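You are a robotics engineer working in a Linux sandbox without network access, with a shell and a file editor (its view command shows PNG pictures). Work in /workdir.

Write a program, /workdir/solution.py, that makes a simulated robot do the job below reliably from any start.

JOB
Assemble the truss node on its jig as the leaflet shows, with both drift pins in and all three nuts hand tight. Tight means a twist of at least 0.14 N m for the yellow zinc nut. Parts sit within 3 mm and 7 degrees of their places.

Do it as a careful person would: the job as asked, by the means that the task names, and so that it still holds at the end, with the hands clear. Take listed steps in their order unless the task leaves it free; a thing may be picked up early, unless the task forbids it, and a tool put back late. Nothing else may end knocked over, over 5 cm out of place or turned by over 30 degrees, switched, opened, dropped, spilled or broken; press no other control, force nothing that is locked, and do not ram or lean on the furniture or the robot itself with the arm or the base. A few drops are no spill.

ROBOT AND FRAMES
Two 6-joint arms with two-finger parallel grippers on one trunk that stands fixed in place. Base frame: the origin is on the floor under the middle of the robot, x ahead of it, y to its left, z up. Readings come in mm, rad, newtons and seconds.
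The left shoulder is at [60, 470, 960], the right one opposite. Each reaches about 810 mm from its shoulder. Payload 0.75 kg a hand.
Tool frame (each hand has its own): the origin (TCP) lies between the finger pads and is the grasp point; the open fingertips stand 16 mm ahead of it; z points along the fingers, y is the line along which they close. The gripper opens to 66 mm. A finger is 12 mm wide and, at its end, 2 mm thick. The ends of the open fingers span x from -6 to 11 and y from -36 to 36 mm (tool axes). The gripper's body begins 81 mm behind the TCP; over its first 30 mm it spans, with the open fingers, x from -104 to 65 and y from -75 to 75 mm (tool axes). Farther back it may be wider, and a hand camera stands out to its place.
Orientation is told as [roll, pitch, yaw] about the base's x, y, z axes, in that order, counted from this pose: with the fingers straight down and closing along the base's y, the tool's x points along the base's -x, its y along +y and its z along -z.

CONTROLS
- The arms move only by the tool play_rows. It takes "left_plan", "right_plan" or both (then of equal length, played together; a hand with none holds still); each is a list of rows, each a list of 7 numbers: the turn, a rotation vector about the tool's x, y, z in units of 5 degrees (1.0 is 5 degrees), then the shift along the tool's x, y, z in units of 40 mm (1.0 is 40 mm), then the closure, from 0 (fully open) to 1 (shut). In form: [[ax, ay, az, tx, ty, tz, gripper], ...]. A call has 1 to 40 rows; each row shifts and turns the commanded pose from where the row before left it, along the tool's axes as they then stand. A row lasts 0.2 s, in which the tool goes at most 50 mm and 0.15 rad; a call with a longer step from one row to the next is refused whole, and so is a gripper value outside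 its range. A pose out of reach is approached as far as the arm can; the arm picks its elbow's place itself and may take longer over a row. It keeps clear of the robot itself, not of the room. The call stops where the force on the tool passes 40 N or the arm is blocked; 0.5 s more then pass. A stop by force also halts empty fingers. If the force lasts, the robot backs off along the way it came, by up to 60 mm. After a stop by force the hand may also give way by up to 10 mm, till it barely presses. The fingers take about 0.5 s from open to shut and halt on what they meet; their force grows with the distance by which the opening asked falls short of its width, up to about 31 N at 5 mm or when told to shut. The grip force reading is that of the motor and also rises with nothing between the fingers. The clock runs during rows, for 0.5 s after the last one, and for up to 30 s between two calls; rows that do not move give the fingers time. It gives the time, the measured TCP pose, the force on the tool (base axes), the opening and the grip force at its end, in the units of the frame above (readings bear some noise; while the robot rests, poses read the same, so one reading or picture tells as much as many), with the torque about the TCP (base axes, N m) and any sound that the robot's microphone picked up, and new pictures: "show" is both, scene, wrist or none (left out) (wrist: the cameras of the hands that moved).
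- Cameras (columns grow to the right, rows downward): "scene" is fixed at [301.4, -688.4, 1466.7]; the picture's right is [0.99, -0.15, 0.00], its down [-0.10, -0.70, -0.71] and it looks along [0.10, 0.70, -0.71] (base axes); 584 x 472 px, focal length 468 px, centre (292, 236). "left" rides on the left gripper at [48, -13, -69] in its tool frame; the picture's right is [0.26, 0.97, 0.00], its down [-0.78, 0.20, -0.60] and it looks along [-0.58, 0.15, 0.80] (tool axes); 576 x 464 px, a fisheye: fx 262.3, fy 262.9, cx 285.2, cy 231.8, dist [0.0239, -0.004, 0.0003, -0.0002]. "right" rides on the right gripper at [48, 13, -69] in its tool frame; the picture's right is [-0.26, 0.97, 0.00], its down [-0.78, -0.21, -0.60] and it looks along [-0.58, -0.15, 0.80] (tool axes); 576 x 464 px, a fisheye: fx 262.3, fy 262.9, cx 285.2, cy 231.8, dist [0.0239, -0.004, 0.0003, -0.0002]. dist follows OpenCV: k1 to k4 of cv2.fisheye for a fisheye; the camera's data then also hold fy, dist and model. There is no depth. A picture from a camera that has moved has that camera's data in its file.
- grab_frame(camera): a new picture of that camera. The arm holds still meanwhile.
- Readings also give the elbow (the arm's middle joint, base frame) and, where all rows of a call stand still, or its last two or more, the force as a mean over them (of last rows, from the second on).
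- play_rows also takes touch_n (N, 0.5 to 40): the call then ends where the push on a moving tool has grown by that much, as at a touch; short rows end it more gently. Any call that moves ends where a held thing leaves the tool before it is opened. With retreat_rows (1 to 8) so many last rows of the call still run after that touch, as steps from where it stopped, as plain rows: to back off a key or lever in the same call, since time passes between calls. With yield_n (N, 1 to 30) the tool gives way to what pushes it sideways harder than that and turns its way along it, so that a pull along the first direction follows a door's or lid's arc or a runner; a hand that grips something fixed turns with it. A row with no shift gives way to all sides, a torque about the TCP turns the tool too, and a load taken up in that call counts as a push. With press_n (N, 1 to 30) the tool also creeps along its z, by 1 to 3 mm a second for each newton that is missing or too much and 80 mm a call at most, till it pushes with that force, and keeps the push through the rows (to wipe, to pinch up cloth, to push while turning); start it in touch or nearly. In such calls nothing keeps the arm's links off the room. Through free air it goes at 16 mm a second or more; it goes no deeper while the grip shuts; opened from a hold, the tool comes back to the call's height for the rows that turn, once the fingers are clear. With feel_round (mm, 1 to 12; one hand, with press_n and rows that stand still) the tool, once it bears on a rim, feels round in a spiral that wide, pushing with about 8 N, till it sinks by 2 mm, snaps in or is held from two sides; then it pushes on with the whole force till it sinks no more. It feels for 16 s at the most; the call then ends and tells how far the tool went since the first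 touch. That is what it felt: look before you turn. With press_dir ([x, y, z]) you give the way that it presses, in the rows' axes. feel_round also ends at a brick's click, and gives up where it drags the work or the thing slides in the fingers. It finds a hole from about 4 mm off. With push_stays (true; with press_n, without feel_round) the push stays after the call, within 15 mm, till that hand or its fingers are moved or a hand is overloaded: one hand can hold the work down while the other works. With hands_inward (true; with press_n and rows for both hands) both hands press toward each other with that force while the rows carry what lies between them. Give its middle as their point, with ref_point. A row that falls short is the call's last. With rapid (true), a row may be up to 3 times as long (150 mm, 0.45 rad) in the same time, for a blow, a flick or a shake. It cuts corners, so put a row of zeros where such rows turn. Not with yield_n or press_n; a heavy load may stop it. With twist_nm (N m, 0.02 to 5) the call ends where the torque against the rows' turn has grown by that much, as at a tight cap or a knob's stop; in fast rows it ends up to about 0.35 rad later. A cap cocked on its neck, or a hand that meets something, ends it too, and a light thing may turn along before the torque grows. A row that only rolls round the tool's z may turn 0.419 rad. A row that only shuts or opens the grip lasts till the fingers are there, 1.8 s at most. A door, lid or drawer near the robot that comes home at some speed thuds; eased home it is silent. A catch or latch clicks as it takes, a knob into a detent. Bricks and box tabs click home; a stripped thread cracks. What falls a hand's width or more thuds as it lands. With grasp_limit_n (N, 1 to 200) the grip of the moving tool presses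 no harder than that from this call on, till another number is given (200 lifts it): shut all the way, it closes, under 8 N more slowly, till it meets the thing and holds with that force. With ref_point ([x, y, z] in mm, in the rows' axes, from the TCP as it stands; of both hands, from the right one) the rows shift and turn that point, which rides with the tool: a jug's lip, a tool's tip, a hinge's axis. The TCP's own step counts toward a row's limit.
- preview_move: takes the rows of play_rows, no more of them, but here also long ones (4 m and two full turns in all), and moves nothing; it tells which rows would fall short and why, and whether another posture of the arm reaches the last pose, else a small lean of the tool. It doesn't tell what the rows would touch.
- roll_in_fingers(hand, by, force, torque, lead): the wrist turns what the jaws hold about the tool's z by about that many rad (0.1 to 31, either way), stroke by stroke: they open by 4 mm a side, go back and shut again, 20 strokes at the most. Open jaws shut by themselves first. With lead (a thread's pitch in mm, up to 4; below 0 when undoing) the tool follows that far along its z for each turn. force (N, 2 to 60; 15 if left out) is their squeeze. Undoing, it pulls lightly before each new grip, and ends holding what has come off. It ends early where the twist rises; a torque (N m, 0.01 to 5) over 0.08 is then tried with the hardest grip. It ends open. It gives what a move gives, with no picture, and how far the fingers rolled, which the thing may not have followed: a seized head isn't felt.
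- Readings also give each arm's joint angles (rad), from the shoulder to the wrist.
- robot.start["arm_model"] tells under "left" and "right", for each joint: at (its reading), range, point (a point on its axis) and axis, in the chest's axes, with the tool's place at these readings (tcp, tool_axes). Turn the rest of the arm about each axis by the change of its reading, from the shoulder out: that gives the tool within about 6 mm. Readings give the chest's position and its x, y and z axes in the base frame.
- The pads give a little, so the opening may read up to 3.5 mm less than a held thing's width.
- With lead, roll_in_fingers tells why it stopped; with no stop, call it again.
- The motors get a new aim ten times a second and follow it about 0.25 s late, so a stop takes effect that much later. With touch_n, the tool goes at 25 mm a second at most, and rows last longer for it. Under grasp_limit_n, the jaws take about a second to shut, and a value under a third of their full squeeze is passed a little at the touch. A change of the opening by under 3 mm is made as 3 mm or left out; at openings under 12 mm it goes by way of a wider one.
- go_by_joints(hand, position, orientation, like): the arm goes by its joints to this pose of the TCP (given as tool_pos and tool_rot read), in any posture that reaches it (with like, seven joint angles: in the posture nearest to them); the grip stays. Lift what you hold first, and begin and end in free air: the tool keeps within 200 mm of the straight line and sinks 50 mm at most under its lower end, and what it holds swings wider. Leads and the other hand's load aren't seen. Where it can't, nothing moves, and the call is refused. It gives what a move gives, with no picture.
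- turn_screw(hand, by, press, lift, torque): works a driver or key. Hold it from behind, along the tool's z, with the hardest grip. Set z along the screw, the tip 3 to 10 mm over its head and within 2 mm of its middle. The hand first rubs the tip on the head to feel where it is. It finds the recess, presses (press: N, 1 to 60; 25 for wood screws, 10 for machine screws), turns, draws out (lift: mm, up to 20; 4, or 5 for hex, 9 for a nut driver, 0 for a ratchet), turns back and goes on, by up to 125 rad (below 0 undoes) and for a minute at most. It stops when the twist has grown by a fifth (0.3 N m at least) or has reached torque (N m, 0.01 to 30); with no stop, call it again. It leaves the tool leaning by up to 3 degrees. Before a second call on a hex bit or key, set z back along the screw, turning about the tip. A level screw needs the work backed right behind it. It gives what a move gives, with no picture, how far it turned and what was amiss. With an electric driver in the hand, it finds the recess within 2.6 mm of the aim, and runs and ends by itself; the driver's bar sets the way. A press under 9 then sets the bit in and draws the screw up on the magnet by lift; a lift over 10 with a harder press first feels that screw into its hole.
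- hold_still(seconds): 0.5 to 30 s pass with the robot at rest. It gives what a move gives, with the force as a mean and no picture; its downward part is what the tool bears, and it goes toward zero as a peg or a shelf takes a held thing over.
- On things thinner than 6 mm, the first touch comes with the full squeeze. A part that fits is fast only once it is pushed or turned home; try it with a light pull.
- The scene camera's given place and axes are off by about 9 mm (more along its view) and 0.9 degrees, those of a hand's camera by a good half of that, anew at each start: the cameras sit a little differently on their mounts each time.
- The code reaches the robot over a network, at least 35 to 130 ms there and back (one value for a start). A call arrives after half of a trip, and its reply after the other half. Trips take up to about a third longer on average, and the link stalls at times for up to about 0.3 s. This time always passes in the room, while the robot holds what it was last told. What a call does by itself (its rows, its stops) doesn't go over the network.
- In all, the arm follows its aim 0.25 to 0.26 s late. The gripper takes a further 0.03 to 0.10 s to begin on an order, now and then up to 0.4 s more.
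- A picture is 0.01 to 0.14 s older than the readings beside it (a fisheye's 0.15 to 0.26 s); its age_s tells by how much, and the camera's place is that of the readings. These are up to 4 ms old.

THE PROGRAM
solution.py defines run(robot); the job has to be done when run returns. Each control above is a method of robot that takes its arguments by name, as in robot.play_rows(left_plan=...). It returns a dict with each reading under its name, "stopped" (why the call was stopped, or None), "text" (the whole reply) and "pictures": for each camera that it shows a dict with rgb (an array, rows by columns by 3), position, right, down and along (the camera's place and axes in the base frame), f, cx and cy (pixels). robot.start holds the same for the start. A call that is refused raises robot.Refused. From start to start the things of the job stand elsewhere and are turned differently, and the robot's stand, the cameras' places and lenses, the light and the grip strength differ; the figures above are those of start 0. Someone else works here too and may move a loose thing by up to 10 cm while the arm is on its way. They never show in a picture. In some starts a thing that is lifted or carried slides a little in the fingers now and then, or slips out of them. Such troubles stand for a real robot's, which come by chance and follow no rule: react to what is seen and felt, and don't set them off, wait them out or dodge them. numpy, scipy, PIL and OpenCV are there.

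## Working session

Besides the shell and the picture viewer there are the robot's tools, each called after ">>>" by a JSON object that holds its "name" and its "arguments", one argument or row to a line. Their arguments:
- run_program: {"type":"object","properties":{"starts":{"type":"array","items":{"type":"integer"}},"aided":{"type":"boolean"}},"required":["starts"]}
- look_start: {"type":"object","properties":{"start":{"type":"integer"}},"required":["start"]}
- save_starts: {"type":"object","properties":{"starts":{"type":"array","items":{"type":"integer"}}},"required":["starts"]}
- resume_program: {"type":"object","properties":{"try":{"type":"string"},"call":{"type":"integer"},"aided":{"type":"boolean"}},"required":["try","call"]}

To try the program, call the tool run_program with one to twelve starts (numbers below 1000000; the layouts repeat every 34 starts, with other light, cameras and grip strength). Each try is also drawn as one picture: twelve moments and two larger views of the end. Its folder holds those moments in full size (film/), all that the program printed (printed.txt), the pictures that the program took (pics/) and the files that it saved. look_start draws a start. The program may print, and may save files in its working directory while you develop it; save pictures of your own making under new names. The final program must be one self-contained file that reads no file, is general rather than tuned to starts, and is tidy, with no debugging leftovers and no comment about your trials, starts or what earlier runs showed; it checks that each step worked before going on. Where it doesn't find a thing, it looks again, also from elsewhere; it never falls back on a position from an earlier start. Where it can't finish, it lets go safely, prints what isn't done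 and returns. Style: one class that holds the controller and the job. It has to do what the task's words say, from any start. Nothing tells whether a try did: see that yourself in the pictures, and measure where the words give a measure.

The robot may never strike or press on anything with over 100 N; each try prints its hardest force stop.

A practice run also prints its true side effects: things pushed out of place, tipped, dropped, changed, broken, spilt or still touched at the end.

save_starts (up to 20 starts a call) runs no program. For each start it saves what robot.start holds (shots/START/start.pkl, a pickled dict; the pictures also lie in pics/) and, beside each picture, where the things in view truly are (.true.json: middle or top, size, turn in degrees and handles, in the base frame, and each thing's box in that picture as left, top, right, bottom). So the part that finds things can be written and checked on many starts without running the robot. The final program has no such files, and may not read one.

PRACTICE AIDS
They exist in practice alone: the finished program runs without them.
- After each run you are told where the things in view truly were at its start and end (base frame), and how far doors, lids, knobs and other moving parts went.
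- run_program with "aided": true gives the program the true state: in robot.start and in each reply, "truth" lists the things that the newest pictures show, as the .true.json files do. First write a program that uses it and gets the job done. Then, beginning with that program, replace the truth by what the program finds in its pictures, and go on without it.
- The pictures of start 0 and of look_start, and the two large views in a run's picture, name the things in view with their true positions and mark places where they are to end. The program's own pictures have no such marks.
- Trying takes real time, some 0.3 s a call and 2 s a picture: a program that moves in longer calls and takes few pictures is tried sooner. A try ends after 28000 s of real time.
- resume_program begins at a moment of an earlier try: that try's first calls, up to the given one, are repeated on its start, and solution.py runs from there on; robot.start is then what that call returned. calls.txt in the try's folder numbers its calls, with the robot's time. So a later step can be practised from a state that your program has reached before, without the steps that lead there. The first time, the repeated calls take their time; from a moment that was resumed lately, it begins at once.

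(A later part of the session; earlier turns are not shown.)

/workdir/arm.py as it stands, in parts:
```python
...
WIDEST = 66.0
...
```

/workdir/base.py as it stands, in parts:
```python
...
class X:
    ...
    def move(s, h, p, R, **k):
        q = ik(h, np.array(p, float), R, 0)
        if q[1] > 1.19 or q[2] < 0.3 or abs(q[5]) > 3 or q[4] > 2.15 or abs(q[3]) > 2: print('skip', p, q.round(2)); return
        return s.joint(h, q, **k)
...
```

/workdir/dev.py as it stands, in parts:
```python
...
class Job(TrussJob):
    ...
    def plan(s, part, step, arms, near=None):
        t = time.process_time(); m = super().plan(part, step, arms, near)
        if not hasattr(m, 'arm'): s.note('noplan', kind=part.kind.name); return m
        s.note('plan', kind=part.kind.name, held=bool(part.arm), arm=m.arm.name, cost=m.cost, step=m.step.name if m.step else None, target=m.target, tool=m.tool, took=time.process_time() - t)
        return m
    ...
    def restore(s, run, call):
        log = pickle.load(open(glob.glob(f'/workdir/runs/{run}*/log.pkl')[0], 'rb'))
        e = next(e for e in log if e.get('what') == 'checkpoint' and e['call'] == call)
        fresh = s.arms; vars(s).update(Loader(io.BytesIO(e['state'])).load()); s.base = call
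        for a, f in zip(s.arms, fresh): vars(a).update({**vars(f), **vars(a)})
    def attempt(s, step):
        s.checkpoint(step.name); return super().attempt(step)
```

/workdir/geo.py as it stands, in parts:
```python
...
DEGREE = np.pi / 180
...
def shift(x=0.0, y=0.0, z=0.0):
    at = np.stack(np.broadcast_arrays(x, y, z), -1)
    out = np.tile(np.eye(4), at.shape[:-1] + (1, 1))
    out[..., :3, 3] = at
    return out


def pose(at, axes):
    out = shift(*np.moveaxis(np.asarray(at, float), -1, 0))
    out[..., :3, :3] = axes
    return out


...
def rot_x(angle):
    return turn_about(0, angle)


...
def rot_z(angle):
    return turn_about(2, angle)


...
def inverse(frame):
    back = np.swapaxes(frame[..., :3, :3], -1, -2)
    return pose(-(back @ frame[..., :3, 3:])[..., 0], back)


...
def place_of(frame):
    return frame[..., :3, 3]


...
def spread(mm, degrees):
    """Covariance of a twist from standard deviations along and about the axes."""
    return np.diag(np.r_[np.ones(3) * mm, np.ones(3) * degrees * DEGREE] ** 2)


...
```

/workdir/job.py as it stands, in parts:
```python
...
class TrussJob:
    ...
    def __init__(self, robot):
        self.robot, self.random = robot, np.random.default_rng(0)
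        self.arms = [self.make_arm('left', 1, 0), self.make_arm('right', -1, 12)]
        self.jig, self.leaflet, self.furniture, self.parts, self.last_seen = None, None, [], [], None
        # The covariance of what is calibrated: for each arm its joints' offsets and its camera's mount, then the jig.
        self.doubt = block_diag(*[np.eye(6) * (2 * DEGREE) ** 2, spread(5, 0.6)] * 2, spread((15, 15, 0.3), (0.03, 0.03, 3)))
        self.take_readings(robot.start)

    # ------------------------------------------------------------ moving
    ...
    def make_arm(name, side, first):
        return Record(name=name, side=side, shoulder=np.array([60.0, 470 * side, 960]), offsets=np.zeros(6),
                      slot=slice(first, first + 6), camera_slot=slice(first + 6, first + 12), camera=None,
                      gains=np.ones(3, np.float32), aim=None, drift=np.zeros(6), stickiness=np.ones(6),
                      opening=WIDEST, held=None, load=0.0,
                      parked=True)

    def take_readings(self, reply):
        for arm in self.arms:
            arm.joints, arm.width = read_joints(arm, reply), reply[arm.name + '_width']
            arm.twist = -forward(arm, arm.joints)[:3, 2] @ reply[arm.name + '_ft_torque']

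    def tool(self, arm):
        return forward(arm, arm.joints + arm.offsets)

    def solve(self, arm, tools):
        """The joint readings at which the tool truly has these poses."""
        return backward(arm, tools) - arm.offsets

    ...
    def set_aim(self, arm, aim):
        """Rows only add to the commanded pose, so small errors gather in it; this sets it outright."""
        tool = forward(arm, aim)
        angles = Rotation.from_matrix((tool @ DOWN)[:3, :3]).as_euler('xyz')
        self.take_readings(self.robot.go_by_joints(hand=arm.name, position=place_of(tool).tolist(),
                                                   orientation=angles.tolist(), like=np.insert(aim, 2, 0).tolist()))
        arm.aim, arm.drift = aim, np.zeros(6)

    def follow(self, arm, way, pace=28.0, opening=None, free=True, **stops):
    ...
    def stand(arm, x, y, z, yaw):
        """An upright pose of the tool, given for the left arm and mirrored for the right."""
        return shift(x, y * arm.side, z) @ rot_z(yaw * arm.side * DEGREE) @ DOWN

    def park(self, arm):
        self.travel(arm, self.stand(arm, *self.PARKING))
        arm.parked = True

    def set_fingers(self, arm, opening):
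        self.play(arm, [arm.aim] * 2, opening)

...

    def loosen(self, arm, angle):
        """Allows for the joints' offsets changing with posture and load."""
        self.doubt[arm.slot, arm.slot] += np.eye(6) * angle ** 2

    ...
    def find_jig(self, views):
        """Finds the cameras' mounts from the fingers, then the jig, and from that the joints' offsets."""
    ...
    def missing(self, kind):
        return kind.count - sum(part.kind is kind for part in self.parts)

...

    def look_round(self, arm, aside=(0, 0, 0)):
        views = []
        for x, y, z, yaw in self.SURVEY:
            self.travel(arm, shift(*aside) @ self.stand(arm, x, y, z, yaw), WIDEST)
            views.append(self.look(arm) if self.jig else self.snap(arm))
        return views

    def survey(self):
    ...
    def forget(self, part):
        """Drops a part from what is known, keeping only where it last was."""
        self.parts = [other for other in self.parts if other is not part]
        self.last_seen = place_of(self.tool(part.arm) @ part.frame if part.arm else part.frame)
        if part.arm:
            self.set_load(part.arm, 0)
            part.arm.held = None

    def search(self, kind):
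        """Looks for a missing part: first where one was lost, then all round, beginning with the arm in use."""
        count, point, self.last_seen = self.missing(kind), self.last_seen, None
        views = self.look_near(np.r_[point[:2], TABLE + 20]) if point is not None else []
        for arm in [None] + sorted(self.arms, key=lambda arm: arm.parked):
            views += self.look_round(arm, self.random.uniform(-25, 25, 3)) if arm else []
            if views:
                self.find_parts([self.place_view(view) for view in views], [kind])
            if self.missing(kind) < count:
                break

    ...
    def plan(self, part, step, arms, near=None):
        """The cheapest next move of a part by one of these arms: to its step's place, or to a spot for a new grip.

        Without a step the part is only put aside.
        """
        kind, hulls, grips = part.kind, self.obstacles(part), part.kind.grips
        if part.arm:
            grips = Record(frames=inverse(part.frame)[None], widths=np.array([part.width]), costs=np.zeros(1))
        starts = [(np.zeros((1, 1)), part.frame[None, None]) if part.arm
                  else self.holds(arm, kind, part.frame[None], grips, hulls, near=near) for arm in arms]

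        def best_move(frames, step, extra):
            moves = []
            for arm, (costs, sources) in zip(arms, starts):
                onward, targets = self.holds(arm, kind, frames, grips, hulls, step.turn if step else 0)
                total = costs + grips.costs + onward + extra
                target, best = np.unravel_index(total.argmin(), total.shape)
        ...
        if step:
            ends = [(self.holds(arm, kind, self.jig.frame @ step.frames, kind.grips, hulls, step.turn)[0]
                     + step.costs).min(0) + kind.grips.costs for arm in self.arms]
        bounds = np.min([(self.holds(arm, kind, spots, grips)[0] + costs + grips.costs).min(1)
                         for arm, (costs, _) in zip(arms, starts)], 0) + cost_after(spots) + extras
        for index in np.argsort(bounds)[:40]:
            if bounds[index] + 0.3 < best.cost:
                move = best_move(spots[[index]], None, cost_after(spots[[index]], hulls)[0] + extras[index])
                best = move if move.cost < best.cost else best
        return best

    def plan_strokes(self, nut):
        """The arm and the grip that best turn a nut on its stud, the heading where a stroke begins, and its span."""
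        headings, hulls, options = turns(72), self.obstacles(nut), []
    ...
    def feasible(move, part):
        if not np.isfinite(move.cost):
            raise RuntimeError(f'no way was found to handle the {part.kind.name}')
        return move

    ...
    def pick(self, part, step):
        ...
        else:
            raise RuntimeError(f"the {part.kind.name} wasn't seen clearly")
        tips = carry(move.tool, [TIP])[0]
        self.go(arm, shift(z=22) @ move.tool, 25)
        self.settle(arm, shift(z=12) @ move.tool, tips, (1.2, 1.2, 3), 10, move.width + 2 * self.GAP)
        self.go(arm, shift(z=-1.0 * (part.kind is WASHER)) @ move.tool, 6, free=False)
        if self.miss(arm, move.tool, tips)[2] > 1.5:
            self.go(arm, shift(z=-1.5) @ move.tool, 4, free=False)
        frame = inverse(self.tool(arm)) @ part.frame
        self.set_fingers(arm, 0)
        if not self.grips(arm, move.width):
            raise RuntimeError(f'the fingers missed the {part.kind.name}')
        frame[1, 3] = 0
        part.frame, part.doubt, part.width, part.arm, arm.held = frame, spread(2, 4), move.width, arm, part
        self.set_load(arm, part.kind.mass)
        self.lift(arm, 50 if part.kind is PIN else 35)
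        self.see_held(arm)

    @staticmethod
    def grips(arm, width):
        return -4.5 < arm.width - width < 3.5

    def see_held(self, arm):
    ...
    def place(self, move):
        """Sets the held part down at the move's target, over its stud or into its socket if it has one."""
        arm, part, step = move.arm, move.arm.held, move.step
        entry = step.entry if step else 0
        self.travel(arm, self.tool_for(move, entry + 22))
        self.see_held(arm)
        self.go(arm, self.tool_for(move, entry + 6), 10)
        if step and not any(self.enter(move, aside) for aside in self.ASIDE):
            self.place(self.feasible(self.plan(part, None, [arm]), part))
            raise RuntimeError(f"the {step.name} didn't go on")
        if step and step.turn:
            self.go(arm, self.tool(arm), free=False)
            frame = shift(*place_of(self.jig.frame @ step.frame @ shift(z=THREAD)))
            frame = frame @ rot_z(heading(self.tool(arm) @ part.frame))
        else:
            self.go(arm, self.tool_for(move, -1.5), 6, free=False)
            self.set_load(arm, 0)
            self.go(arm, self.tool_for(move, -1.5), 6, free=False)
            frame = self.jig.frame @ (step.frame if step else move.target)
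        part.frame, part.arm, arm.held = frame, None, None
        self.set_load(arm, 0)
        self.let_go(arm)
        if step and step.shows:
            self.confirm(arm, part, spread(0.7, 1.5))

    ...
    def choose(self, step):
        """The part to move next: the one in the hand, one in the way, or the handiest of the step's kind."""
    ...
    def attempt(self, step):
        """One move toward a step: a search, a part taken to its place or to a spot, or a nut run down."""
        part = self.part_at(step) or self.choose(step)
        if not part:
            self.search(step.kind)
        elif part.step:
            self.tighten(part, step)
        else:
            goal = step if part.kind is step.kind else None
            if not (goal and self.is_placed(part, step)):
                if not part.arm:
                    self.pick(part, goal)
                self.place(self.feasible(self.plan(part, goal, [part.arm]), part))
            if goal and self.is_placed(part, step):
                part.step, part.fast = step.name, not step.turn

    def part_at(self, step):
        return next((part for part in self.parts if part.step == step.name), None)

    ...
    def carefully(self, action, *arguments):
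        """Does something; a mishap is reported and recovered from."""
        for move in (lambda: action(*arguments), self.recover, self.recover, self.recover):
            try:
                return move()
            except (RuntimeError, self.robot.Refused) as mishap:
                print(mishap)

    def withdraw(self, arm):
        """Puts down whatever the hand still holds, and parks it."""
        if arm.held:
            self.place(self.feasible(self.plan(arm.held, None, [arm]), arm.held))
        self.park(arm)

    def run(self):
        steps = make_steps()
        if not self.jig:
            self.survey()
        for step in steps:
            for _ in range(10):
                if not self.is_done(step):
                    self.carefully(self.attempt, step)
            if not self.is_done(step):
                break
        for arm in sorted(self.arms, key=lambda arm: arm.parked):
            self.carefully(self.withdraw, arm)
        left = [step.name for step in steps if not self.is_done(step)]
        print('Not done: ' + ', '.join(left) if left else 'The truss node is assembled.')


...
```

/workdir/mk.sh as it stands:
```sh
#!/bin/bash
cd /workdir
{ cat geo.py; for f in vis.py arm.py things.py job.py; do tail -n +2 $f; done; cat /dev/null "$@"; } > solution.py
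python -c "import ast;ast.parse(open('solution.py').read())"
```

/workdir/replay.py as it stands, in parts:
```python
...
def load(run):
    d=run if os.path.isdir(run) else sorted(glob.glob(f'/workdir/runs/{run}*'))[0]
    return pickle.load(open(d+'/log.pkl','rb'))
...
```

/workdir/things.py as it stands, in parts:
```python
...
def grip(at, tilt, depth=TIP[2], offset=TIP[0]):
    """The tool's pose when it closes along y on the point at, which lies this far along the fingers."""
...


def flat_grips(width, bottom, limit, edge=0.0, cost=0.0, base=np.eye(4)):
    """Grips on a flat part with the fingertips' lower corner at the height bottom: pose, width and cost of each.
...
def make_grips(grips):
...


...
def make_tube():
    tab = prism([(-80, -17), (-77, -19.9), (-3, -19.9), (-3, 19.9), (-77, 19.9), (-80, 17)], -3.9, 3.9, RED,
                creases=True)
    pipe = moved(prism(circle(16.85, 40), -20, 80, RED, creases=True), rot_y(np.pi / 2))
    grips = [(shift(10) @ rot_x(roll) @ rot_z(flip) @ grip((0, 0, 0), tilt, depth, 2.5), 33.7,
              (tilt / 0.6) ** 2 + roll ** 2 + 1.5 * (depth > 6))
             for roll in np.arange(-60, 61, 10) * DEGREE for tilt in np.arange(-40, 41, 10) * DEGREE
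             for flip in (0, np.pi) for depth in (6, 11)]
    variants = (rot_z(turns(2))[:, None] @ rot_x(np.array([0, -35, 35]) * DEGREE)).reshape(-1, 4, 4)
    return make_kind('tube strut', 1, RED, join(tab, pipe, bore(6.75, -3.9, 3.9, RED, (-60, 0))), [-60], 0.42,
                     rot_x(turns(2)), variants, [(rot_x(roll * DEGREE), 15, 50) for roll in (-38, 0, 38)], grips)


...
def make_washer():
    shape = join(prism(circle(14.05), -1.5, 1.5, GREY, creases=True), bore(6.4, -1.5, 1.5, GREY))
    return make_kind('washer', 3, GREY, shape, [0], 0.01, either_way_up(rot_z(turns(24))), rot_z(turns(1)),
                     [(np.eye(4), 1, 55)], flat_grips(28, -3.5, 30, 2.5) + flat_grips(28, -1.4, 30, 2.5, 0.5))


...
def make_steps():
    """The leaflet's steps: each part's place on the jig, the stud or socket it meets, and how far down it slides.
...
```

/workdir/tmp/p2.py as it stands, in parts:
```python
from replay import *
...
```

```bash
cd /workdir && for s in 0 11 15 20; do echo S$s; python show.py 026_start$s | grep -A3 -E "go (pick|settle)" | grep -E "go pick|held" | awk '{ if ($1=="held") print "   HELD",$2,$3; else print }' | grep -B2 HELD | cut -c1-110 | grep -v "^--"; done
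```

```text
S0
   go pick miss [1.19 0.67 0.99] turn [ 0.   -0.13 -0.05] z 793.9
   go pick miss [-0.11 -0.96 -2.05] turn [ 0.09  0.03 -0.12] z 771.9
   HELD nut v37
   go pick miss [-0.13  0.34  0.18] turn [ 0.1  -0.11 -0.26] z 783.6
   go pick miss [ 0.13 -0.27 -0.48] turn [ 0.06 -0.03  0.14] z 761.6
   HELD tube strut
   go pick miss [-0.98 -0.02 -0.75] turn [ 0.09 -0.26  0.13] z 782.2
   go pick miss [-0.33  0.59  0.25] turn [ 0.08  0.25 -0.66] z 760.2
   HELD tube strut
S11
   go pick miss [ 1.37 -0.02  3.01] turn [0.2  0.08 0.11] z 767.3
   go pick miss [ 1.51 -0.18  3.99] turn [0.27 0.19 0.11] z 765.8
   HELD tube strut
   go pick miss [-1.16 -0.19  0.13] turn [-0.06  0.05 -0.28] z 786.0
   go pick miss [-0.96 -0.11 -0.93] turn [ 0.23  0.29 -0.11] z 764.0
   HELD tube strut
   HELD tube strut
   HELD tube strut
   HELD tube strut
   go pick miss [-0.29 -0.62 -0.37] turn [-0.04  0.15  0.07] z 796.3
   go pick miss [1.02 0.51 0.2 ] turn [ 0.06 -0.16 -0.39] z 774.3
   HELD long brace
   HELD long brace
   go pick miss [0.46 0.78 1.76] turn [ 0.05 -0.11 -0.06] z 776.9
   go pick miss [0.12 0.95 0.92] turn [-0.07 -0.09  0.02] z 775.4
   HELD short brace
   HELD short brace
   go pick miss [-1.6  -0.17 -1.03] turn [-0.06  0.3   0.22] z 842.2
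   go pick miss [-0.14  1.07 -0.41] turn [-0.3   0.19 -0.21] z 820.2
   HELD drift pin
   go pick miss [-0.56 -0.04 -1.34] turn [-0.1  -0.14  0.04] z 826.1
   go pick miss [-0.17  0.17  0.51] turn [-0.14  0.04  0.1 ] z 804.1
   HELD drift pin
   HELD drift pin
   go pick miss [-0.88  0.02 -0.59] turn [-0.18  0.22 -0.08] z 836.5
   go pick miss [-0.45  0.89 -1.42] turn [-0.05  0.22  0.11] z 814.5
   HELD drift pin
   HELD drift pin
   go pick miss [-1.32  0.38 -0.4 ] turn [0.02 0.26 0.01] z 797.2
   go pick miss [-0.8   0.05 -0.8 ] turn [-0.11  0.18  0.19] z 774.2
   HELD washer v233
   go pick miss [-0.6  -0.03 -1.36] turn [ 0.1   0.04 -0.29] z 828.6
   go pick miss [0.56 1.18 2.04] turn [-0.06  0.23 -0.05] z 805.6
   HELD washer v255
   HELD washer v266
   go pick miss [ 0.72  1.32 -0.35] turn [-0.1   0.07 -0.33] z 797.2
   go pick miss [-0.01  0.19 -0.07] turn [ 0.09  0.21 -0.07] z 774.2
   HELD washer v283
   go pick miss [-0.36  0.26 -0.2 ] turn [-0.15 -0.03  0.07] z 829.5
   go pick miss [-0.08 -0.3   1.59] turn [-0.2  -0.1  -0.35] z 806.5
   HELD washer v306
   HELD washer v314
   go pick miss [-0.54 -0.51  0.89] turn [ 0.15 -0.02 -0.33] z 798.2
   go pick miss [ 0.2  -0.25 -0.64] turn [0.05 0.16 0.29] z 775.2
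   HELD washer v330
S15
   go pick miss [-2.28 -0.74 -2.28] turn [-0.2   0.18  0.07] z 787.8
   go pick miss [0.72 1.48 1.33] turn [ 0.31 -0.28  0.04] z 765.8
   HELD tube strut
   go pick miss [-0.15 -0.1  -0.11] turn [ 0.05 -0.04 -0.  ] z 785.6
   go pick miss [ 0.17 -0.98 -1.52] turn [0.04 0.22 0.19] z 763.6
   HELD tube strut
   HELD tube strut
   go pick miss [ 0.2  -0.03 -0.25] turn [-0.1   0.01  0.25] z 800.9
   go pick miss [-1.07  0.54 -0.86] turn [ 0.39  0.28 -0.29] z 778.9
   HELD long brace
   go pick miss [-1.51 -0.57 -1.6 ] turn [-0.14  0.    0.08] z 832.7
   go pick miss [1.09 1.47 1.39] turn [ 0.11 -0.09  0.07] z 810.7
   HELD long brace
   HELD long brace
   go pick miss [-0.5  -0.19 -0.12] turn [0.08 0.02 0.17] z 801.1
   go pick miss [-2.47  0.16 -1.97] turn [ 0.61  0.2  -0.06] z 779.1
   HELD short brace
S20
   go pick miss [-1.39  0.5  -2.53] turn [ 0.13 -0.31  0.02] z 786.3
   go pick miss [0.71 0.72 0.64] turn [-0.16  0.19  0.03] z 764.3
   HELD tube strut
   go pick miss [2.11 0.44 1.99] turn [ 0.35 -0.2   0.23] z 764.7
   go pick miss [ 0.2  -0.27  1.02] turn [-0.02 -0.19 -0.06] z 763.2
   HELD tube strut
   HELD tube strut
   go pick miss [ 1.99 -0.12  1.07] turn [-0.28 -0.21  0.03] z 796.8
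   go pick miss [-1.32 -0.72 -0.17] turn [0.   0.09 0.4 ] z 774.8
   HELD long brace
   HELD long brace
   HELD long brace
   go pick miss [-0.84  2.12  0.8 ] turn [-0.14  0.11  0.18] z 799.9
   go pick miss [-0.01  0.18 -1.25] turn [0.19 0.16 0.35] z 777.9
   HELD short brace
   go pick miss [-1.05 -0.3   2.29] turn [-0.04  0.13 -0.09] z 809.0
   go pick miss [-1.02 -0.33  1.38] turn [0.08 0.03 0.18] z 807.5
   HELD short brace
   HELD short brace
   go pick miss [ 0.72  1.6  -1.25] turn [0.01 0.08 0.01] z 844.7
   go pick miss [ 0.55  0.26 -0.35] turn [ 0.05 -0.16 -0.05] z 822.7
   HELD drift pin
   HELD drift pin
   go pick miss [-1.19 -0.37 -0.57] turn [-0.1   0.07 -0.21] z 836.0
   go pick miss [-1.67 -0.99 -2.18] turn [0.4  0.52 0.22] z 814.0
   HELD drift pin
   HELD drift pin
   go pick miss [-1.68 -1.44 -2.11] turn [-0.22  0.66 -0.03] z 795.9
   go pick miss [-0.19 -0.08  0.35] turn [ 0.05  0.14 -0.16] z 772.9
   HELD washer v221
   go pick miss [ 0.02 -1.2   0.17] turn [-0.09 -0.02 -0.2 ] z 829.6
   go pick miss [-1.35 -0.93  1.62] turn [-0.09  0.03  0.15] z 806.6
   HELD washer v239
   HELD washer v250
   HELD washer v256
   go pick miss [-1.16  0.07 -3.06] turn [-0.04 -0.01 -0.17] z 832.2
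   go pick miss [-0.54 -1.91 -2.12] turn [0.08 0.12 0.27] z 809.2
   HELD washer v273
```

```bash
cd /workdir && cp job.py old/job_v3.py && python - <<'EOF'
import re
s=open('job.py').read()
def rep(a,b,n=1):
    global s
    assert s.count(a)==n,(s.count(a),a)
    s=s.replace(a,b)
rep("""        self.jig, self.leaflet, self.furniture, self.parts, self.last_seen = None, None, [], [], None
        # The covariance of what is calibrated: for each arm its joints' offsets and its camera's mount, then the jig.
        self.doubt = block_diag(*[np.eye(6) * (2 * DEGREE) ** 2, spread(5, 0.6)] * 2, spread((15, 15, 0.3), (0.03, 0.03, 3)))
        self.take_readings(robot.start)
""","""        self.leaflet, self.furniture, self.parts, self.lost = None, [], [], None
        self.clear_calibration()
        self.take_readings(robot.start)
""")
rep("""        return Record(name=name, side=side, shoulder=np.array([60.0, 470 * side, 960]), offsets=np.zeros(6),
                      slot=slice(first, first + 6), camera_slot=slice(first + 6, first + 12), camera=None,
                      gains=np.ones(3, np.float32), aim=None, drift=np.zeros(6), stickiness=np.ones(6),
                      opening=WIDEST, held=None, load=0.0,
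                      parked=True)
""","""        return Record(name=name, side=side, shoulder=np.array([60.0, 470 * side, 960]),
                      slot=slice(first, first + 6), camera_slot=slice(first + 6, first + 12),
                      aim=None, drift=np.zeros(6), stickiness=np.ones(6),
                      opening=WIDEST, held=None, load=0.0, parked=True)
""")
rep("""        self.take_readings(self.robot.go_by_joints(hand=arm.name, position=place_of(tool).tolist(),
                                                   orientation=angles.tolist(), like=np.insert(aim, 2, 0).tolist()))
        arm.aim, arm.drift = aim, np.zeros(6)
""","""        try:
            reply = self.robot.go_by_joints(hand=arm.name, position=place_of(tool).tolist(),
                                            orientation=angles.tolist(), like=np.insert(aim, 2, 0).tolist())
        except self.robot.Refused:
            reply, aim = self.robot.hold_still(seconds=0.5), arm.joints
        self.take_readings(reply)
        arm.aim, arm.drift = aim, np.zeros(6)
""")
rep("""    def loosen(self, arm, angle):
""","""    def clear_calibration(self):
        \"\"\"The covariance, doubt, covers each arm's joint offsets and camera mount, and then the jig's pose.\"\"\"
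        self.jig = None
        self.doubt = block_diag(*[np.eye(6) * (2 * DEGREE) ** 2, spread(5, 0.6)] * 2,
                                spread((15, 15, 0.3), (0.03, 0.03, 3)))
        for arm in self.arms:
            arm.offsets, arm.camera, arm.gains = np.zeros(6), None, np.ones(3, np.float32)

    def loosen(self, arm, angle):
""")
rep("""        for arm in self.arms:
            self.set_aim(arm, self.solve(arm, self.stand(arm, *self.PARKING)))
        views = [view for arm in self.arms for view in self.look_round(arm)]
        if not self.find_jig(views):
            raise""","""        for arm in self.arms:
            self.set_aim(arm, self.solve(arm, self.stand(arm, *self.PARKING)))
        views = [view for arm in self.arms for view in self.look_round(arm, self.random.uniform(-12, 12, 3))]
        if not self.find_jig(views):
            self.clear_calibration()
            raise""")
rep("def look_round(self, arm, aside=(0, 0, 0)):","def look_round(self, arm, aside):")
rep("""        self.last_seen = place_of(self.tool(part.arm) @ part.frame if part.arm else part.frame)
""","""        self.lost = part.kind, place_of(self.tool(part.arm) @ part.frame if part.arm else part.frame)
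""")
rep("""    def search(self, kind):
        \"\"\"Looks for a missing part: first where one was lost, then all round, beginning with the arm in use.\"\"\"
        count, point, self.last_seen = self.missing(kind), self.last_seen, None
""","""    def search(self, kind, point=None):
        \"\"\"Looks for a missing part: first near the point where it was lost, then all round.\"\"\"
        count, self.lost = self.missing(kind), None
""")
rep("""        Without a step the part is only put aside.
""","""        Without a step the part is only put aside. A held part that can go nowhere else goes back where it lay.
""")
rep("""            grips = Record(frames=inverse(part.frame)[None], widths=np.array([part.width]), costs=np.zeros(1))
""","""            # Fingertips that reach a little too deep only let the part go from that much higher.
            grips = Record(frames=shift(z=[4.0]) @ inverse(part.frame), widths=np.array([part.width]), costs=np.zeros(1))
""")
rep("""                best = move if move.cost < best.cost else best
        return best
""","""                best = move if move.cost < best.cost else best
        if part.arm and not np.isfinite(best.cost):
            return Record(arm=part.arm, cost=99, step=None, target=part.home)
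        return best
""")
rep("""        frame = inverse(self.tool(arm)) @ part.frame
        self.set_fingers(arm, 0)
        if not self.grips(arm, move.width):
""","""        frame, part.home = inverse(self.tool(arm)) @ part.frame, inverse(self.jig.frame) @ part.frame
        self.set_fingers(arm, 0)
        if not self.grips(arm, move.width, 1.5):
""")
rep("""    def grips(arm, width):
        return -4.5 < arm.width - width < 3.5
""","""    def grips(arm, width, slack=3.5):
        return -4.5 < arm.width - width < slack
""")
rep("self.place(self.feasible(self.plan(part, None, [arm]), part))","self.place(self.plan(part, None, [arm]))")
rep("self.place(self.feasible(self.plan(part, goal, [part.arm]), part))","self.place(self.plan(part, goal, [part.arm]))")
rep("""        part = self.part_at(step) or self.choose(step)
        if not part:
""","""        if not self.jig:
            self.survey()
        if self.lost:
            self.search(*self.lost)
        part = self.part_at(step) or self.choose(step)
        if not part:
""")
rep("""    def withdraw(self, arm):
        \"\"\"Puts down whatever the hand still holds, and parks it.\"\"\"
        if arm.held:
            self.place(self.feasible(self.plan(arm.held, None, [arm]), arm.held))
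        self.park(arm)
""","""    def put_down(self, arm):
        if arm.held:
            self.place(self.plan(arm.held, None, [arm]))
""")
rep("""        if not self.jig:
            self.survey()
        for step in steps:
""","""        for step in steps:
""")
rep("""            self.carefully(self.withdraw, arm)
""","""            for action in (self.put_down, self.put_down, self.park):
                self.carefully(action, arm)
""")
open('job.py','w').write(s)
s=open('things.py').read()
rep("""    grips = [(shift(10) @ rot_x(roll) @ rot_z(flip) @ grip((0, 0, 0), tilt, depth, 2.5), 33.7,
""","""    grips = [(shift(12 + 6 * abs(tilt)) @ rot_x(roll) @ rot_z(flip) @ grip((0, 0, 0), tilt, depth, 2.5), 33.7,
""")
rep("flat_grips(28, -3.5, 30, 2.5)","flat_grips(28, -2.8, 30, 2.5)")
open('things.py','w').write(s)
EOF
sed -n 1,110p geo.py
```

```text
"""Assembles the truss node on its jig: tube strut, braces, drift pins, washers and nuts, in that order.

The jig, the parts and the fingers are fitted to the edges in the cameras' pictures. The fits of the jig and the
fingers calibrate the arms as the work goes on. Lengths are in mm, angles in rad; a pose is a 4 x 4 matrix.
"""
from itertools import combinations
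from types import SimpleNamespace as Record

import cv2
import numpy as np
from scipy.linalg import block_diag
from scipy.spatial.transform import Rotation

DEGREE = np.pi / 180


# ---------------------------------------------------------------- poses

def shift(x=0.0, y=0.0, z=0.0):
    at = np.stack(np.broadcast_arrays(x, y, z), -1)
    out = np.tile(np.eye(4), at.shape[:-1] + (1, 1))
    out[..., :3, 3] = at
    return out


def pose(at, axes):
    out = shift(*np.moveaxis(np.asarray(at, float), -1, 0))
    out[..., :3, :3] = axes
    return out


def turn_about(axis, angle):
    out, (i, j) = np.tile(np.eye(4), np.shape(angle) + (1, 1)), ((1, 2), (2, 0), (0, 1))[axis]
    out[..., i, i] = out[..., j, j] = np.cos(angle)
    out[..., j, i], out[..., i, j] = np.sin(angle), -np.sin(angle)
    return out


def rot_x(angle):
    return turn_about(0, angle)


def rot_y(angle):
    return turn_about(1, angle)


def rot_z(angle):
    return turn_about(2, angle)


def turns(count):
    """Equal steps round a full turn."""
    return np.arange(count) * 2 * np.pi / count


def inverse(frame):
    back = np.swapaxes(frame[..., :3, :3], -1, -2)
    return pose(-(back @ frame[..., :3, 3:])[..., 0], back)


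def carry(frame, points):
    """Rows of points, taken from the frame (or from each of a stack of frames) to its parent."""
    return np.asarray(points, float) @ np.swapaxes(frame[..., :3, :3], -1, -2) + frame[..., None, :3, 3]


def place_of(frame):
    return frame[..., :3, 3]


def from_twist(twist):
    """Pose from six numbers: a shift, then a rotation vector."""
    twist = np.array(twist, float)
    return pose(twist[..., :3], Rotation.from_rotvec(twist[..., 3:]).as_matrix())


def to_twist(frame):
    return np.concatenate([place_of(frame), Rotation.from_matrix(frame[..., :3, :3]).as_rotvec()], -1)


def adjoint(frame):
    """Takes a small twist from the frame's own axes to its parent's."""
    out = np.zeros((6, 6))
    out[:3, :3] = out[3:, 3:] = frame[:3, :3]
    out[:3, 3:] = np.cross(frame[:3, 3], frame[:3, :3].T).T
    return out


def spread(mm, degrees):
    """Covariance of a twist from standard deviations along and about the axes."""
    return np.diag(np.r_[np.ones(3) * mm, np.ones(3) * degrees * DEGREE] ** 2)


def length(vectors):
    return np.linalg.norm(vectors, axis=-1)


def unit(vectors):
    return vectors / np.maximum(length(vectors), 1e-12)[..., None]


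def wrap(angle, period=2 * np.pi):
    return (angle + period / 2) % period - period / 2


def ramp(value, low, high):
    """0 at low, 1 at high, straight in between."""
    return np.clip((value - low) / (high - low), 0, 1)


def heading(frame):
```

```bash
cd /workdir && python - <<'EOF'
s=open('job.py').read()
a="""            grips = Record(frames=shift(z=[4.0]) @ inverse(part.frame), widths=np.array([part.width]), costs=np.zeros(1))
"""
b="""            grips = make_grips([(inverse(part.frame) @ shift(z=-4), part.width, 0)])
"""
assert a in s
open('job.py','w').write(s.replace(a,b))
s=open('dev.py').read()
s=s.replace("if not hasattr(m, 'arm'): s.note","if not hasattr(m, 'tool'): s.note")
s=s.replace("""        for a, f in zip(s.arms, fresh): vars(a).update({**vars(f), **vars(a)})
""","""        for a, f in zip(s.arms, fresh): vars(a).update({**vars(f), **vars(a)})
        vars(s).pop('last_seen', None)
""")
open('dev.py','w').write(s)
EOF
cat tmp/p1.py; cat > tmp/p4.py <<'EOF'
__import__('sys').path.append('tmp')
from p2 import *
for run,k in (('026_start0',0),('026_start11',7),('026_start15',2),('026_start20',5)):
    call=[e['call'] for e in load(run) if e.get('what')=='checkpoint'][-1]
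    j=restore(run,call); arm=next(a for a in j.arms if a.held); part=arm.held; step=make_steps()[k]; part.home=None
    m=j.plan(part,step,[arm]); print(run,part.kind.name,m.cost,m.step and m.step.name)
EOF
python tmp/p4.py; ./mk.sh dev.py
```

```text
"""planner dry run on logged surveys: p1.py RUN..."""
sys_path=__import__('sys').path.append('tmp')
from p2 import *
def surveyed(run):
    f=f'tmp/sv_{run}.pkl'; j=TrussJob(Replay(load(run)))
    if any(e.get('what')=='checkpoint' for e in load(run)): j=restore(run)
    elif os.path.exists(f): vars(j).update(Loader(open(f,'rb')).load())
    else:
        for a in j.arms: a.aim=a.joints
        V=[]
        for e in j.robot.calls:
            if e['name']=='grab_frame':
                a=j.arms[e['k']['camera']=='right']; j.robot=Record(grab_frame=lambda camera:full(e['o'])); V.append(j.snap(a))
            else: j.take_readings(e['o'])
        j.look_round=lambda arm,aside=None:[] if aside else [v for v in V if v.arm is arm]; j.set_aim=lambda *a:0; j.survey()
        Saver(open(f,'wb')).dump({k:v for k,v in vars(j).items() if k!='robot' and not callable(v)})
    return j
for run in sys.argv[1:]:
    j=surveyed(run); out=[]; t0=time.time()
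    for step in make_steps():
        o=[]
        for leg in range(6):
            part=j.choose(step)
            if not part: o.append('MISSING'); break
            goal=step if part.kind is step.kind else None
            m=j.plan(part,goal,j.arms)
            if not np.isfinite(m.cost): o.append('NONE'); break
            o.append('%s%s%.0f/%.0f°%s'%('' if goal else 'clear:',m.arm.name[0],m.cost,lean(m.tool)/DEGREE,'' if m.step else '(%d,%d)'%tuple(place_of(m.target)[:2])))
            part.frame=j.jig.frame@m.target
            if m.step: break
        if part:
            part.frame=j.jig.frame@step.frame; part.step=step.name
            if step.turn: k=j.plan_strokes(part); o.append('[%s %.1f %.0f° %.0f]'%(k.arm.name[0],k.cost,lean(k.grip)/DEGREE,k.span/DEGREE))
        out.append(' '.join(o))
    print(run,place_of(j.jig.frame)[:2].round(),'%.0fs'%(time.time()-t0),' | '.join(out),flush=True)
026_start0 tube strut 99 None
026_start11 washer 0.01334698445530857 right washer
026_start15 short brace 3.083321739715323 None
026_start20 washer 3.1044183469944566 middle washer
```

>>> {"name": "run_program", "arguments": {
  "starts": [0,11,15,20]
}}

```text
start 0: the program ran to its end; ended at 1421 s after 623 calls; force stops 0; side effects: none; picture: runs/027_start0/film.png
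truly, at the start (base frame, mm): long flat brace middle [318.0, 353.0, 765.0], turned -98.0 degrees; short flat brace middle [402.0, 341.0, 765.0], turned -98.0 degrees; tube strut middle [624.0, 260.0, 757.0], turned 4.0 degrees; drift pin middle [476.0, -295.0, 792.0], turned -95.0 degrees; drift pin middle [469.0, -374.0, 792.0], turned -95.0 degrees; large washer middle [393.0, -269.0, 759.0], turned -95.0 degrees; large washer middle [388.0, -327.0, 759.0], turned -95.0 degrees; large washer middle [383.0, -384.0, 759.0], turned -95.0 degrees; yellow zinc nut middle [495.0, -41.0, 757.0], turned -89.0 degrees; yellow zinc nut middle [626.0, -175.0, 745.0], turned -173.0 degrees; yellow zinc nut middle [529.0, -93.0, 757.0], turned 176.0 degrees; brace rest middle [402.0, 341.0, 750.0], turned -98.0 degrees; fixings holder middle [390.0, -327.0, 760.0], turned -95.0 degrees
truly, at the end (base frame, mm): long flat brace middle [473.0, 94.0, 780.0], turned 45.0 degrees; short flat brace middle [462.0, -122.0, 780.0], turned 135.0 degrees; tube strut middle [496.0, -19.0, 780.0], turned -90.0 degrees; drift pin middle [519.0, 139.0, 794.0], turned 11.0 degrees; drift pin middle [497.0, -158.0, 795.0], turned -50.0 degrees; large washer middle [436.0, -19.0, 785.0], turned -69.0 degrees; large washer middle [428.0, 48.0, 785.0], turned 158.0 degrees; large washer middle [427.0, -86.0, 785.0], turned -69.0 degrees; yellow zinc nut middle [427.0, 47.0, 792.0], turned -126.0 degrees; yellow zinc nut middle [427.0, -87.0, 792.0], turned -165.0 degrees; yellow zinc nut middle [435.0, -20.0, 792.0], turned -151.0 degrees; brace rest middle [402.0, 341.0, 750.0], turned -98.0 degrees; fixings holder middle [386.0, -325.0, 760.0], turned -99.0 degrees
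the tube strut isn't where it was
twist 0.43
twist 0.46
twist 0.41
The truss node is assembled.

start 11: the program ran to its end; ended at 1494 s after 665 calls; force stops 0; side effects: none; picture: runs/027_start11/film.png
truly, at the start (base frame, mm): long flat brace middle [460.0, 472.0, 765.0], turned -95.0 degrees; short flat brace middle [544.0, 465.0, 765.0], turned -95.0 degrees; tube strut middle [682.0, 385.0, 757.0], turned -176.0 degrees; drift pin middle [626.0, -122.0, 792.0], turned -89.0 degrees; drift pin middle [628.0, -202.0, 792.0], turned -89.0 degrees; large washer middle [540.0, -106.0, 759.0], turned -89.0 degrees; large washer middle [542.0, -164.0, 759.0], turned -89.0 degrees; large washer middle [543.0, -222.0, 759.0], turned -89.0 degrees; yellow zinc nut middle [332.0, 82.0, 745.0], turned -143.0 degrees; yellow zinc nut middle [627.0, -299.0, 745.0], turned -43.0 degrees; yellow zinc nut middle [368.0, -119.0, 745.0], turned -121.0 degrees; brace rest middle [544.0, 465.0, 750.0], turned -95.0 degrees; truss node leaflet middle [839.0, 137.0, 873.0], turned -92.0 degrees
truly, at the end (base frame, mm): long flat brace middle [523.0, 243.0, 780.0], turned -136.0 degrees; short flat brace middle [512.0, 28.0, 780.0], turned 135.0 degrees; tube strut middle [546.0, 129.0, 780.0], turned -90.0 degrees; drift pin middle [571.0, 288.0, 795.0], turned -166.0 degrees; drift pin middle [547.0, -7.0, 795.0], turned -60.0 degrees; large washer middle [485.0, 130.0, 785.0], turned -54.0 degrees; large washer middle [478.0, 197.0, 785.0], turned -67.0 degrees; large washer middle [477.0, 63.0, 785.0], turned -113.0 degrees; yellow zinc nut middle [485.0, 130.0, 792.0], turned -111.0 degrees; yellow zinc nut middle [477.0, 63.0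, 792.0], turned 36.0 degrees; yellow zinc nut middle [477.0, 197.0, 792.0], turned -6.0 degrees; brace rest middle [544.0, 465.0, 750.0], turned -95.0 degrees; fixings holder middle [544.0, -162.0, 760.0], turned -91.0 degrees
twist 0.55
twist 0.49
twist 0.42
The truss node is assembled.

start 15: the program ran to its end; ended at 1720 s after 817 calls; force stops 4, the hardest at 40 N; side effects: none; picture: runs/027_start15/film.png
truly, at the start (base frame, mm): long flat brace middle [471.0, 292.0, 765.0], turned -80.0 degrees; short flat brace middle [555.0, 307.0, 765.0], turned -80.0 degrees; tube strut middle [708.0, 439.0, 757.0], turned 28.0 degrees; drift pin middle [595.0, -355.0, 792.0], turned -90.0 degrees; drift pin middle [595.0, -435.0, 792.0], turned -90.0 degrees; large washer middle [510.0, -337.0, 759.0], turned -90.0 degrees; large washer middle [510.0, -395.0, 759.0], turned -90.0 degrees; large washer middle [510.0, -453.0, 759.0], turned -90.0 degrees; yellow zinc nut middle [553.0, -148.0, 757.0], turned 145.0 degrees; yellow zinc nut middle [532.0, -536.0, 745.0], turned -14.0 degrees; yellow zinc nut middle [332.0, -269.0, 745.0], turned 105.0 degrees; brace rest middle [555.0, 307.0, 750.0], turned -80.0 degrees; fixings holder middle [513.0, -395.0, 760.0], turned -90.0 degrees
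truly, at the end (base frame, mm): long flat brace middle [523.0, 43.0, 780.0], turned -135.0 degrees; short flat brace middle [513.0, -172.0, 780.0], turned 134.0 degrees; tube strut middle [545.0, -70.0, 780.0], turned 89.0 degrees; drift pin middle [569.0, 89.0, 795.0], turned 43.0 degrees; drift pin middle [548.0, -208.0, 795.0], turned -58.0 degrees; large washer middle [486.0, -70.0, 785.0], turned -57.0 degrees; large washer middle [477.0, -3.0, 785.0], turned -70.0 degrees; large washer middle [478.0, -138.0, 785.0], turned -67.0 degrees; yellow zinc nut middle [485.0, -70.0, 792.0], turned 148.0 degrees; yellow zinc nut middle [477.0, -137.0, 792.0], turned 16.0 degrees; yellow zinc nut middle [477.0, -3.0, 792.0], turned -155.0 degrees; fixings holder middle [513.0, -395.0, 760.0], turned -90.0 degrees; brace rest middle [555.0, 307.0, 750.0], turned -80.0 degrees
the right arm was stopped: stopped in row 11 (right hand): the force on the tool passed its limit at 40 N (the readings are from after the stop); the commanded pose is now the measured one
the right arm was stopped: stopped in row 12 (right hand): the force on the tool passed its limit at 40 N (the readings are from after the stop); the commanded pose is now the measured one
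the right arm was stopped: stopped in row 9 (right hand): the held thing left the tool; the commanded pose is now the measured one
the right arm was stopped: stopped in row 7 (right hand): the force on the tool passed its limit at 40 N (the readings are from after the stop); the commanded pose is now the measured one
the right arm was stopped: stopped in row 6 (right hand): the force on the tool passed its limit at 40 N (the readings are from after the stop); the commanded pose is now the measured one
the right arm was stopped: stopped in row 7 (right hand): the held thing left the tool; the commanded pose is now the measured one
twist 0.48
twist -0.0
twist 0.38
twist 0.41
The truss node is assembled.

start 20: the program ran to its end; ended at 1337 s after 678 calls; force stops 1, the hardest at 40 N; side effects: none; picture: runs/027_start20/film.png
truly, at the start (base frame, mm): long flat brace middle [327.0, 325.0, 765.0], turned -92.0 degrees; short flat brace middle [411.0, 322.0, 765.0], turned -92.0 degrees; tube strut middle [743.0, 314.0, 757.0], turned 106.0 degrees; drift pin middle [569.0, -337.0, 792.0], turned -97.0 degrees; drift pin middle [560.0, -416.0, 792.0], turned -97.0 degrees; large washer middle [487.0, -309.0, 759.0], turned -97.0 degrees; large washer middle [480.0, -367.0, 759.0], turned -97.0 degrees; large washer middle [474.0, -424.0, 759.0], turned -97.0 degrees; yellow zinc nut middle [618.0, -179.0, 745.0], turned 59.0 degrees; yellow zinc nut middle [496.0, -229.0, 745.0], turned 179.0 degrees; yellow zinc nut middle [370.0, -408.0, 755.0], turned 47.0 degrees; fixings holder middle [483.0, -367.0, 760.0], turned -97.0 degrees; brace rest middle [411.0, 322.0, 750.0], turned -92.0 degrees
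truly, at the end (base frame, mm): long flat brace middle [473.0, 94.0, 780.0], turned 44.0 degrees; short flat brace middle [463.0, -122.0, 780.0], turned 135.0 degrees; tube strut middle [496.0, -19.0, 780.0], turned -90.0 degrees; drift pin middle [519.0, 139.0, 794.0], turned 12.0 degrees; drift pin middle [499.0, -157.0, 795.0], turned -81.0 degrees; large washer middle [436.0, -19.0, 785.0], turned -115.0 degrees; large washer middle [427.0, 48.0, 785.0], turned 158.0 degrees; large washer middle [427.0, -88.0, 785.0], turned -27.0 degrees; yellow zinc nut middle [427.0, 47.0, 792.0], turned 118.0 degrees; yellow zinc nut middle [435.0, -20.0, 792.0], turned 151.0 degrees; yellow zinc nut middle [400.0, -116.0, 786.0], turned -177.0 degrees; brace rest middle [411.0, 322.0, 750.0], turned -92.0 degrees; fixings holder middle [475.0, -366.0, 760.0], turned -103.0 degrees
the washer isn't where it was
no way was found to handle the washer
no way was found to handle the washer
twist 0.35
the right arm was stopped: stopped in row 4 (right hand): the force on the tool passed its limit at 40 N (the readings are from after the stop); the commanded pose is now the measured one
the right arm was stopped: stopped in row 6 (right hand): the held thing left the tool; the commanded pose is now the measured one
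twist 0.41
the nut isn't where it was
the nut isn't where it was
no way was found to handle the nut
no way was found to handle the nut
no way was found to handle the nut
no way was found to handle the nut
no way was found to handle the nut
no way was found to handle the nut
no way was found to handle the nut
no way was found to handle the nut
Not done: right nut
```

```bash
cd /workdir; python show.py 027_start20 -q | grep -nE "^==|stopped|mishap|enter|strokes|proof" | cut -c1-150 | sed -n '12,80p'
```

```text
99:   enter {'ok': False, 'aside': (0, 0)}
104:   enter {'ok': False, 'aside': (0, 0)}
109:   enter {'ok': True, 'aside': (1.2, 0)}
112:== right drift pin call 207 index 207
126:   enter {'ok': True, 'aside': (0, 0)}
129:== middle washer call 232 index 232
146:   enter {'ok': True, 'aside': (0, 0)}
149:== left washer call 258 index 258
165:   enter {'ok': True, 'aside': (0, 0)}
166:== right washer call 282 index 282
170:   mishap {}
171:== right washer call 286 index 286
179:   mishap {}
180:== right washer call 296 index 296
182:   mishap {}
183:== right washer call 296 index 296
200:   enter {'ok': True, 'aside': (0, 0)}
203:== middle nut call 326 index 326
218:   enter {'ok': True, 'aside': (0, 0)}
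221:== middle nut call 350 index 350
222:   strokes {'arm': 'right', 'cost': np.float64(1.68), 'tilt': 10, 'span': 120}
224:   proof {'twist': np.float64(0.35), 'width': 19.8}
227:== left nut call 451 index 451
241:471 play_rows go/follow/follow/play 6 t 884.4 right [429.5, 45.5, 820.1] w 18.3 F [-1.8, -2.6, -0.2] stopped in row 4 (right hand): the force on t
242:   mishap {}
243:473 play_rows go/follow/follow/play 7 t 887.2 right [431.9, 45.4, 858.7] w 0.0 F [-1.5, -3.6, -0.7] stopped in row 6 (right hand): the held thing 
244:   mishap {}
245:== left nut call 475 index 475
249:== left nut call 481 index 481
250:   strokes {'arm': 'left', 'cost': np.float64(1.04), 'tilt': 0, 'span': 240}
252:534 play_rows swing/follow/follow/play 35 t 1105.9 left [424.6, 46.8, 805.4] w 18.3 F [1.4, -0.9, -0.3] stopped in row 30 (left hand): the torque 
253:   proof {'twist': np.float64(0.41), 'width': 18.9}
256:== right nut call 544 index 544
260:   mishap {}
261:== right nut call 550 index 550
276:   enter {'ok': False, 'aside': (0, 0)}
279:   enter {'ok': False, 'aside': (0, 0)}
282:   enter {'ok': False, 'aside': (1.2, 0)}
285:   enter {'ok': False, 'aside': (-1.2, 0)}
288:   enter {'ok': False, 'aside': (0, 1.2)}
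291:   enter {'ok': True, 'aside': (0, -1.2)}
294:   mishap {}
295:== right nut call 629 index 629
303:   mishap {}
304:== right nut call 638 index 638
306:   mishap {}
307:== right nut call 638 index 638
312:   mishap {}
313:== right nut call 644 index 644
318:   mishap {}
319:== right nut call 650 index 650
324:   mishap {}
325:== right nut call 656 index 656
330:   mishap {}
331:== right nut call 662 index 662
336:   mishap {}
337:== right nut call 668 index 668
342:   mishap {}
```

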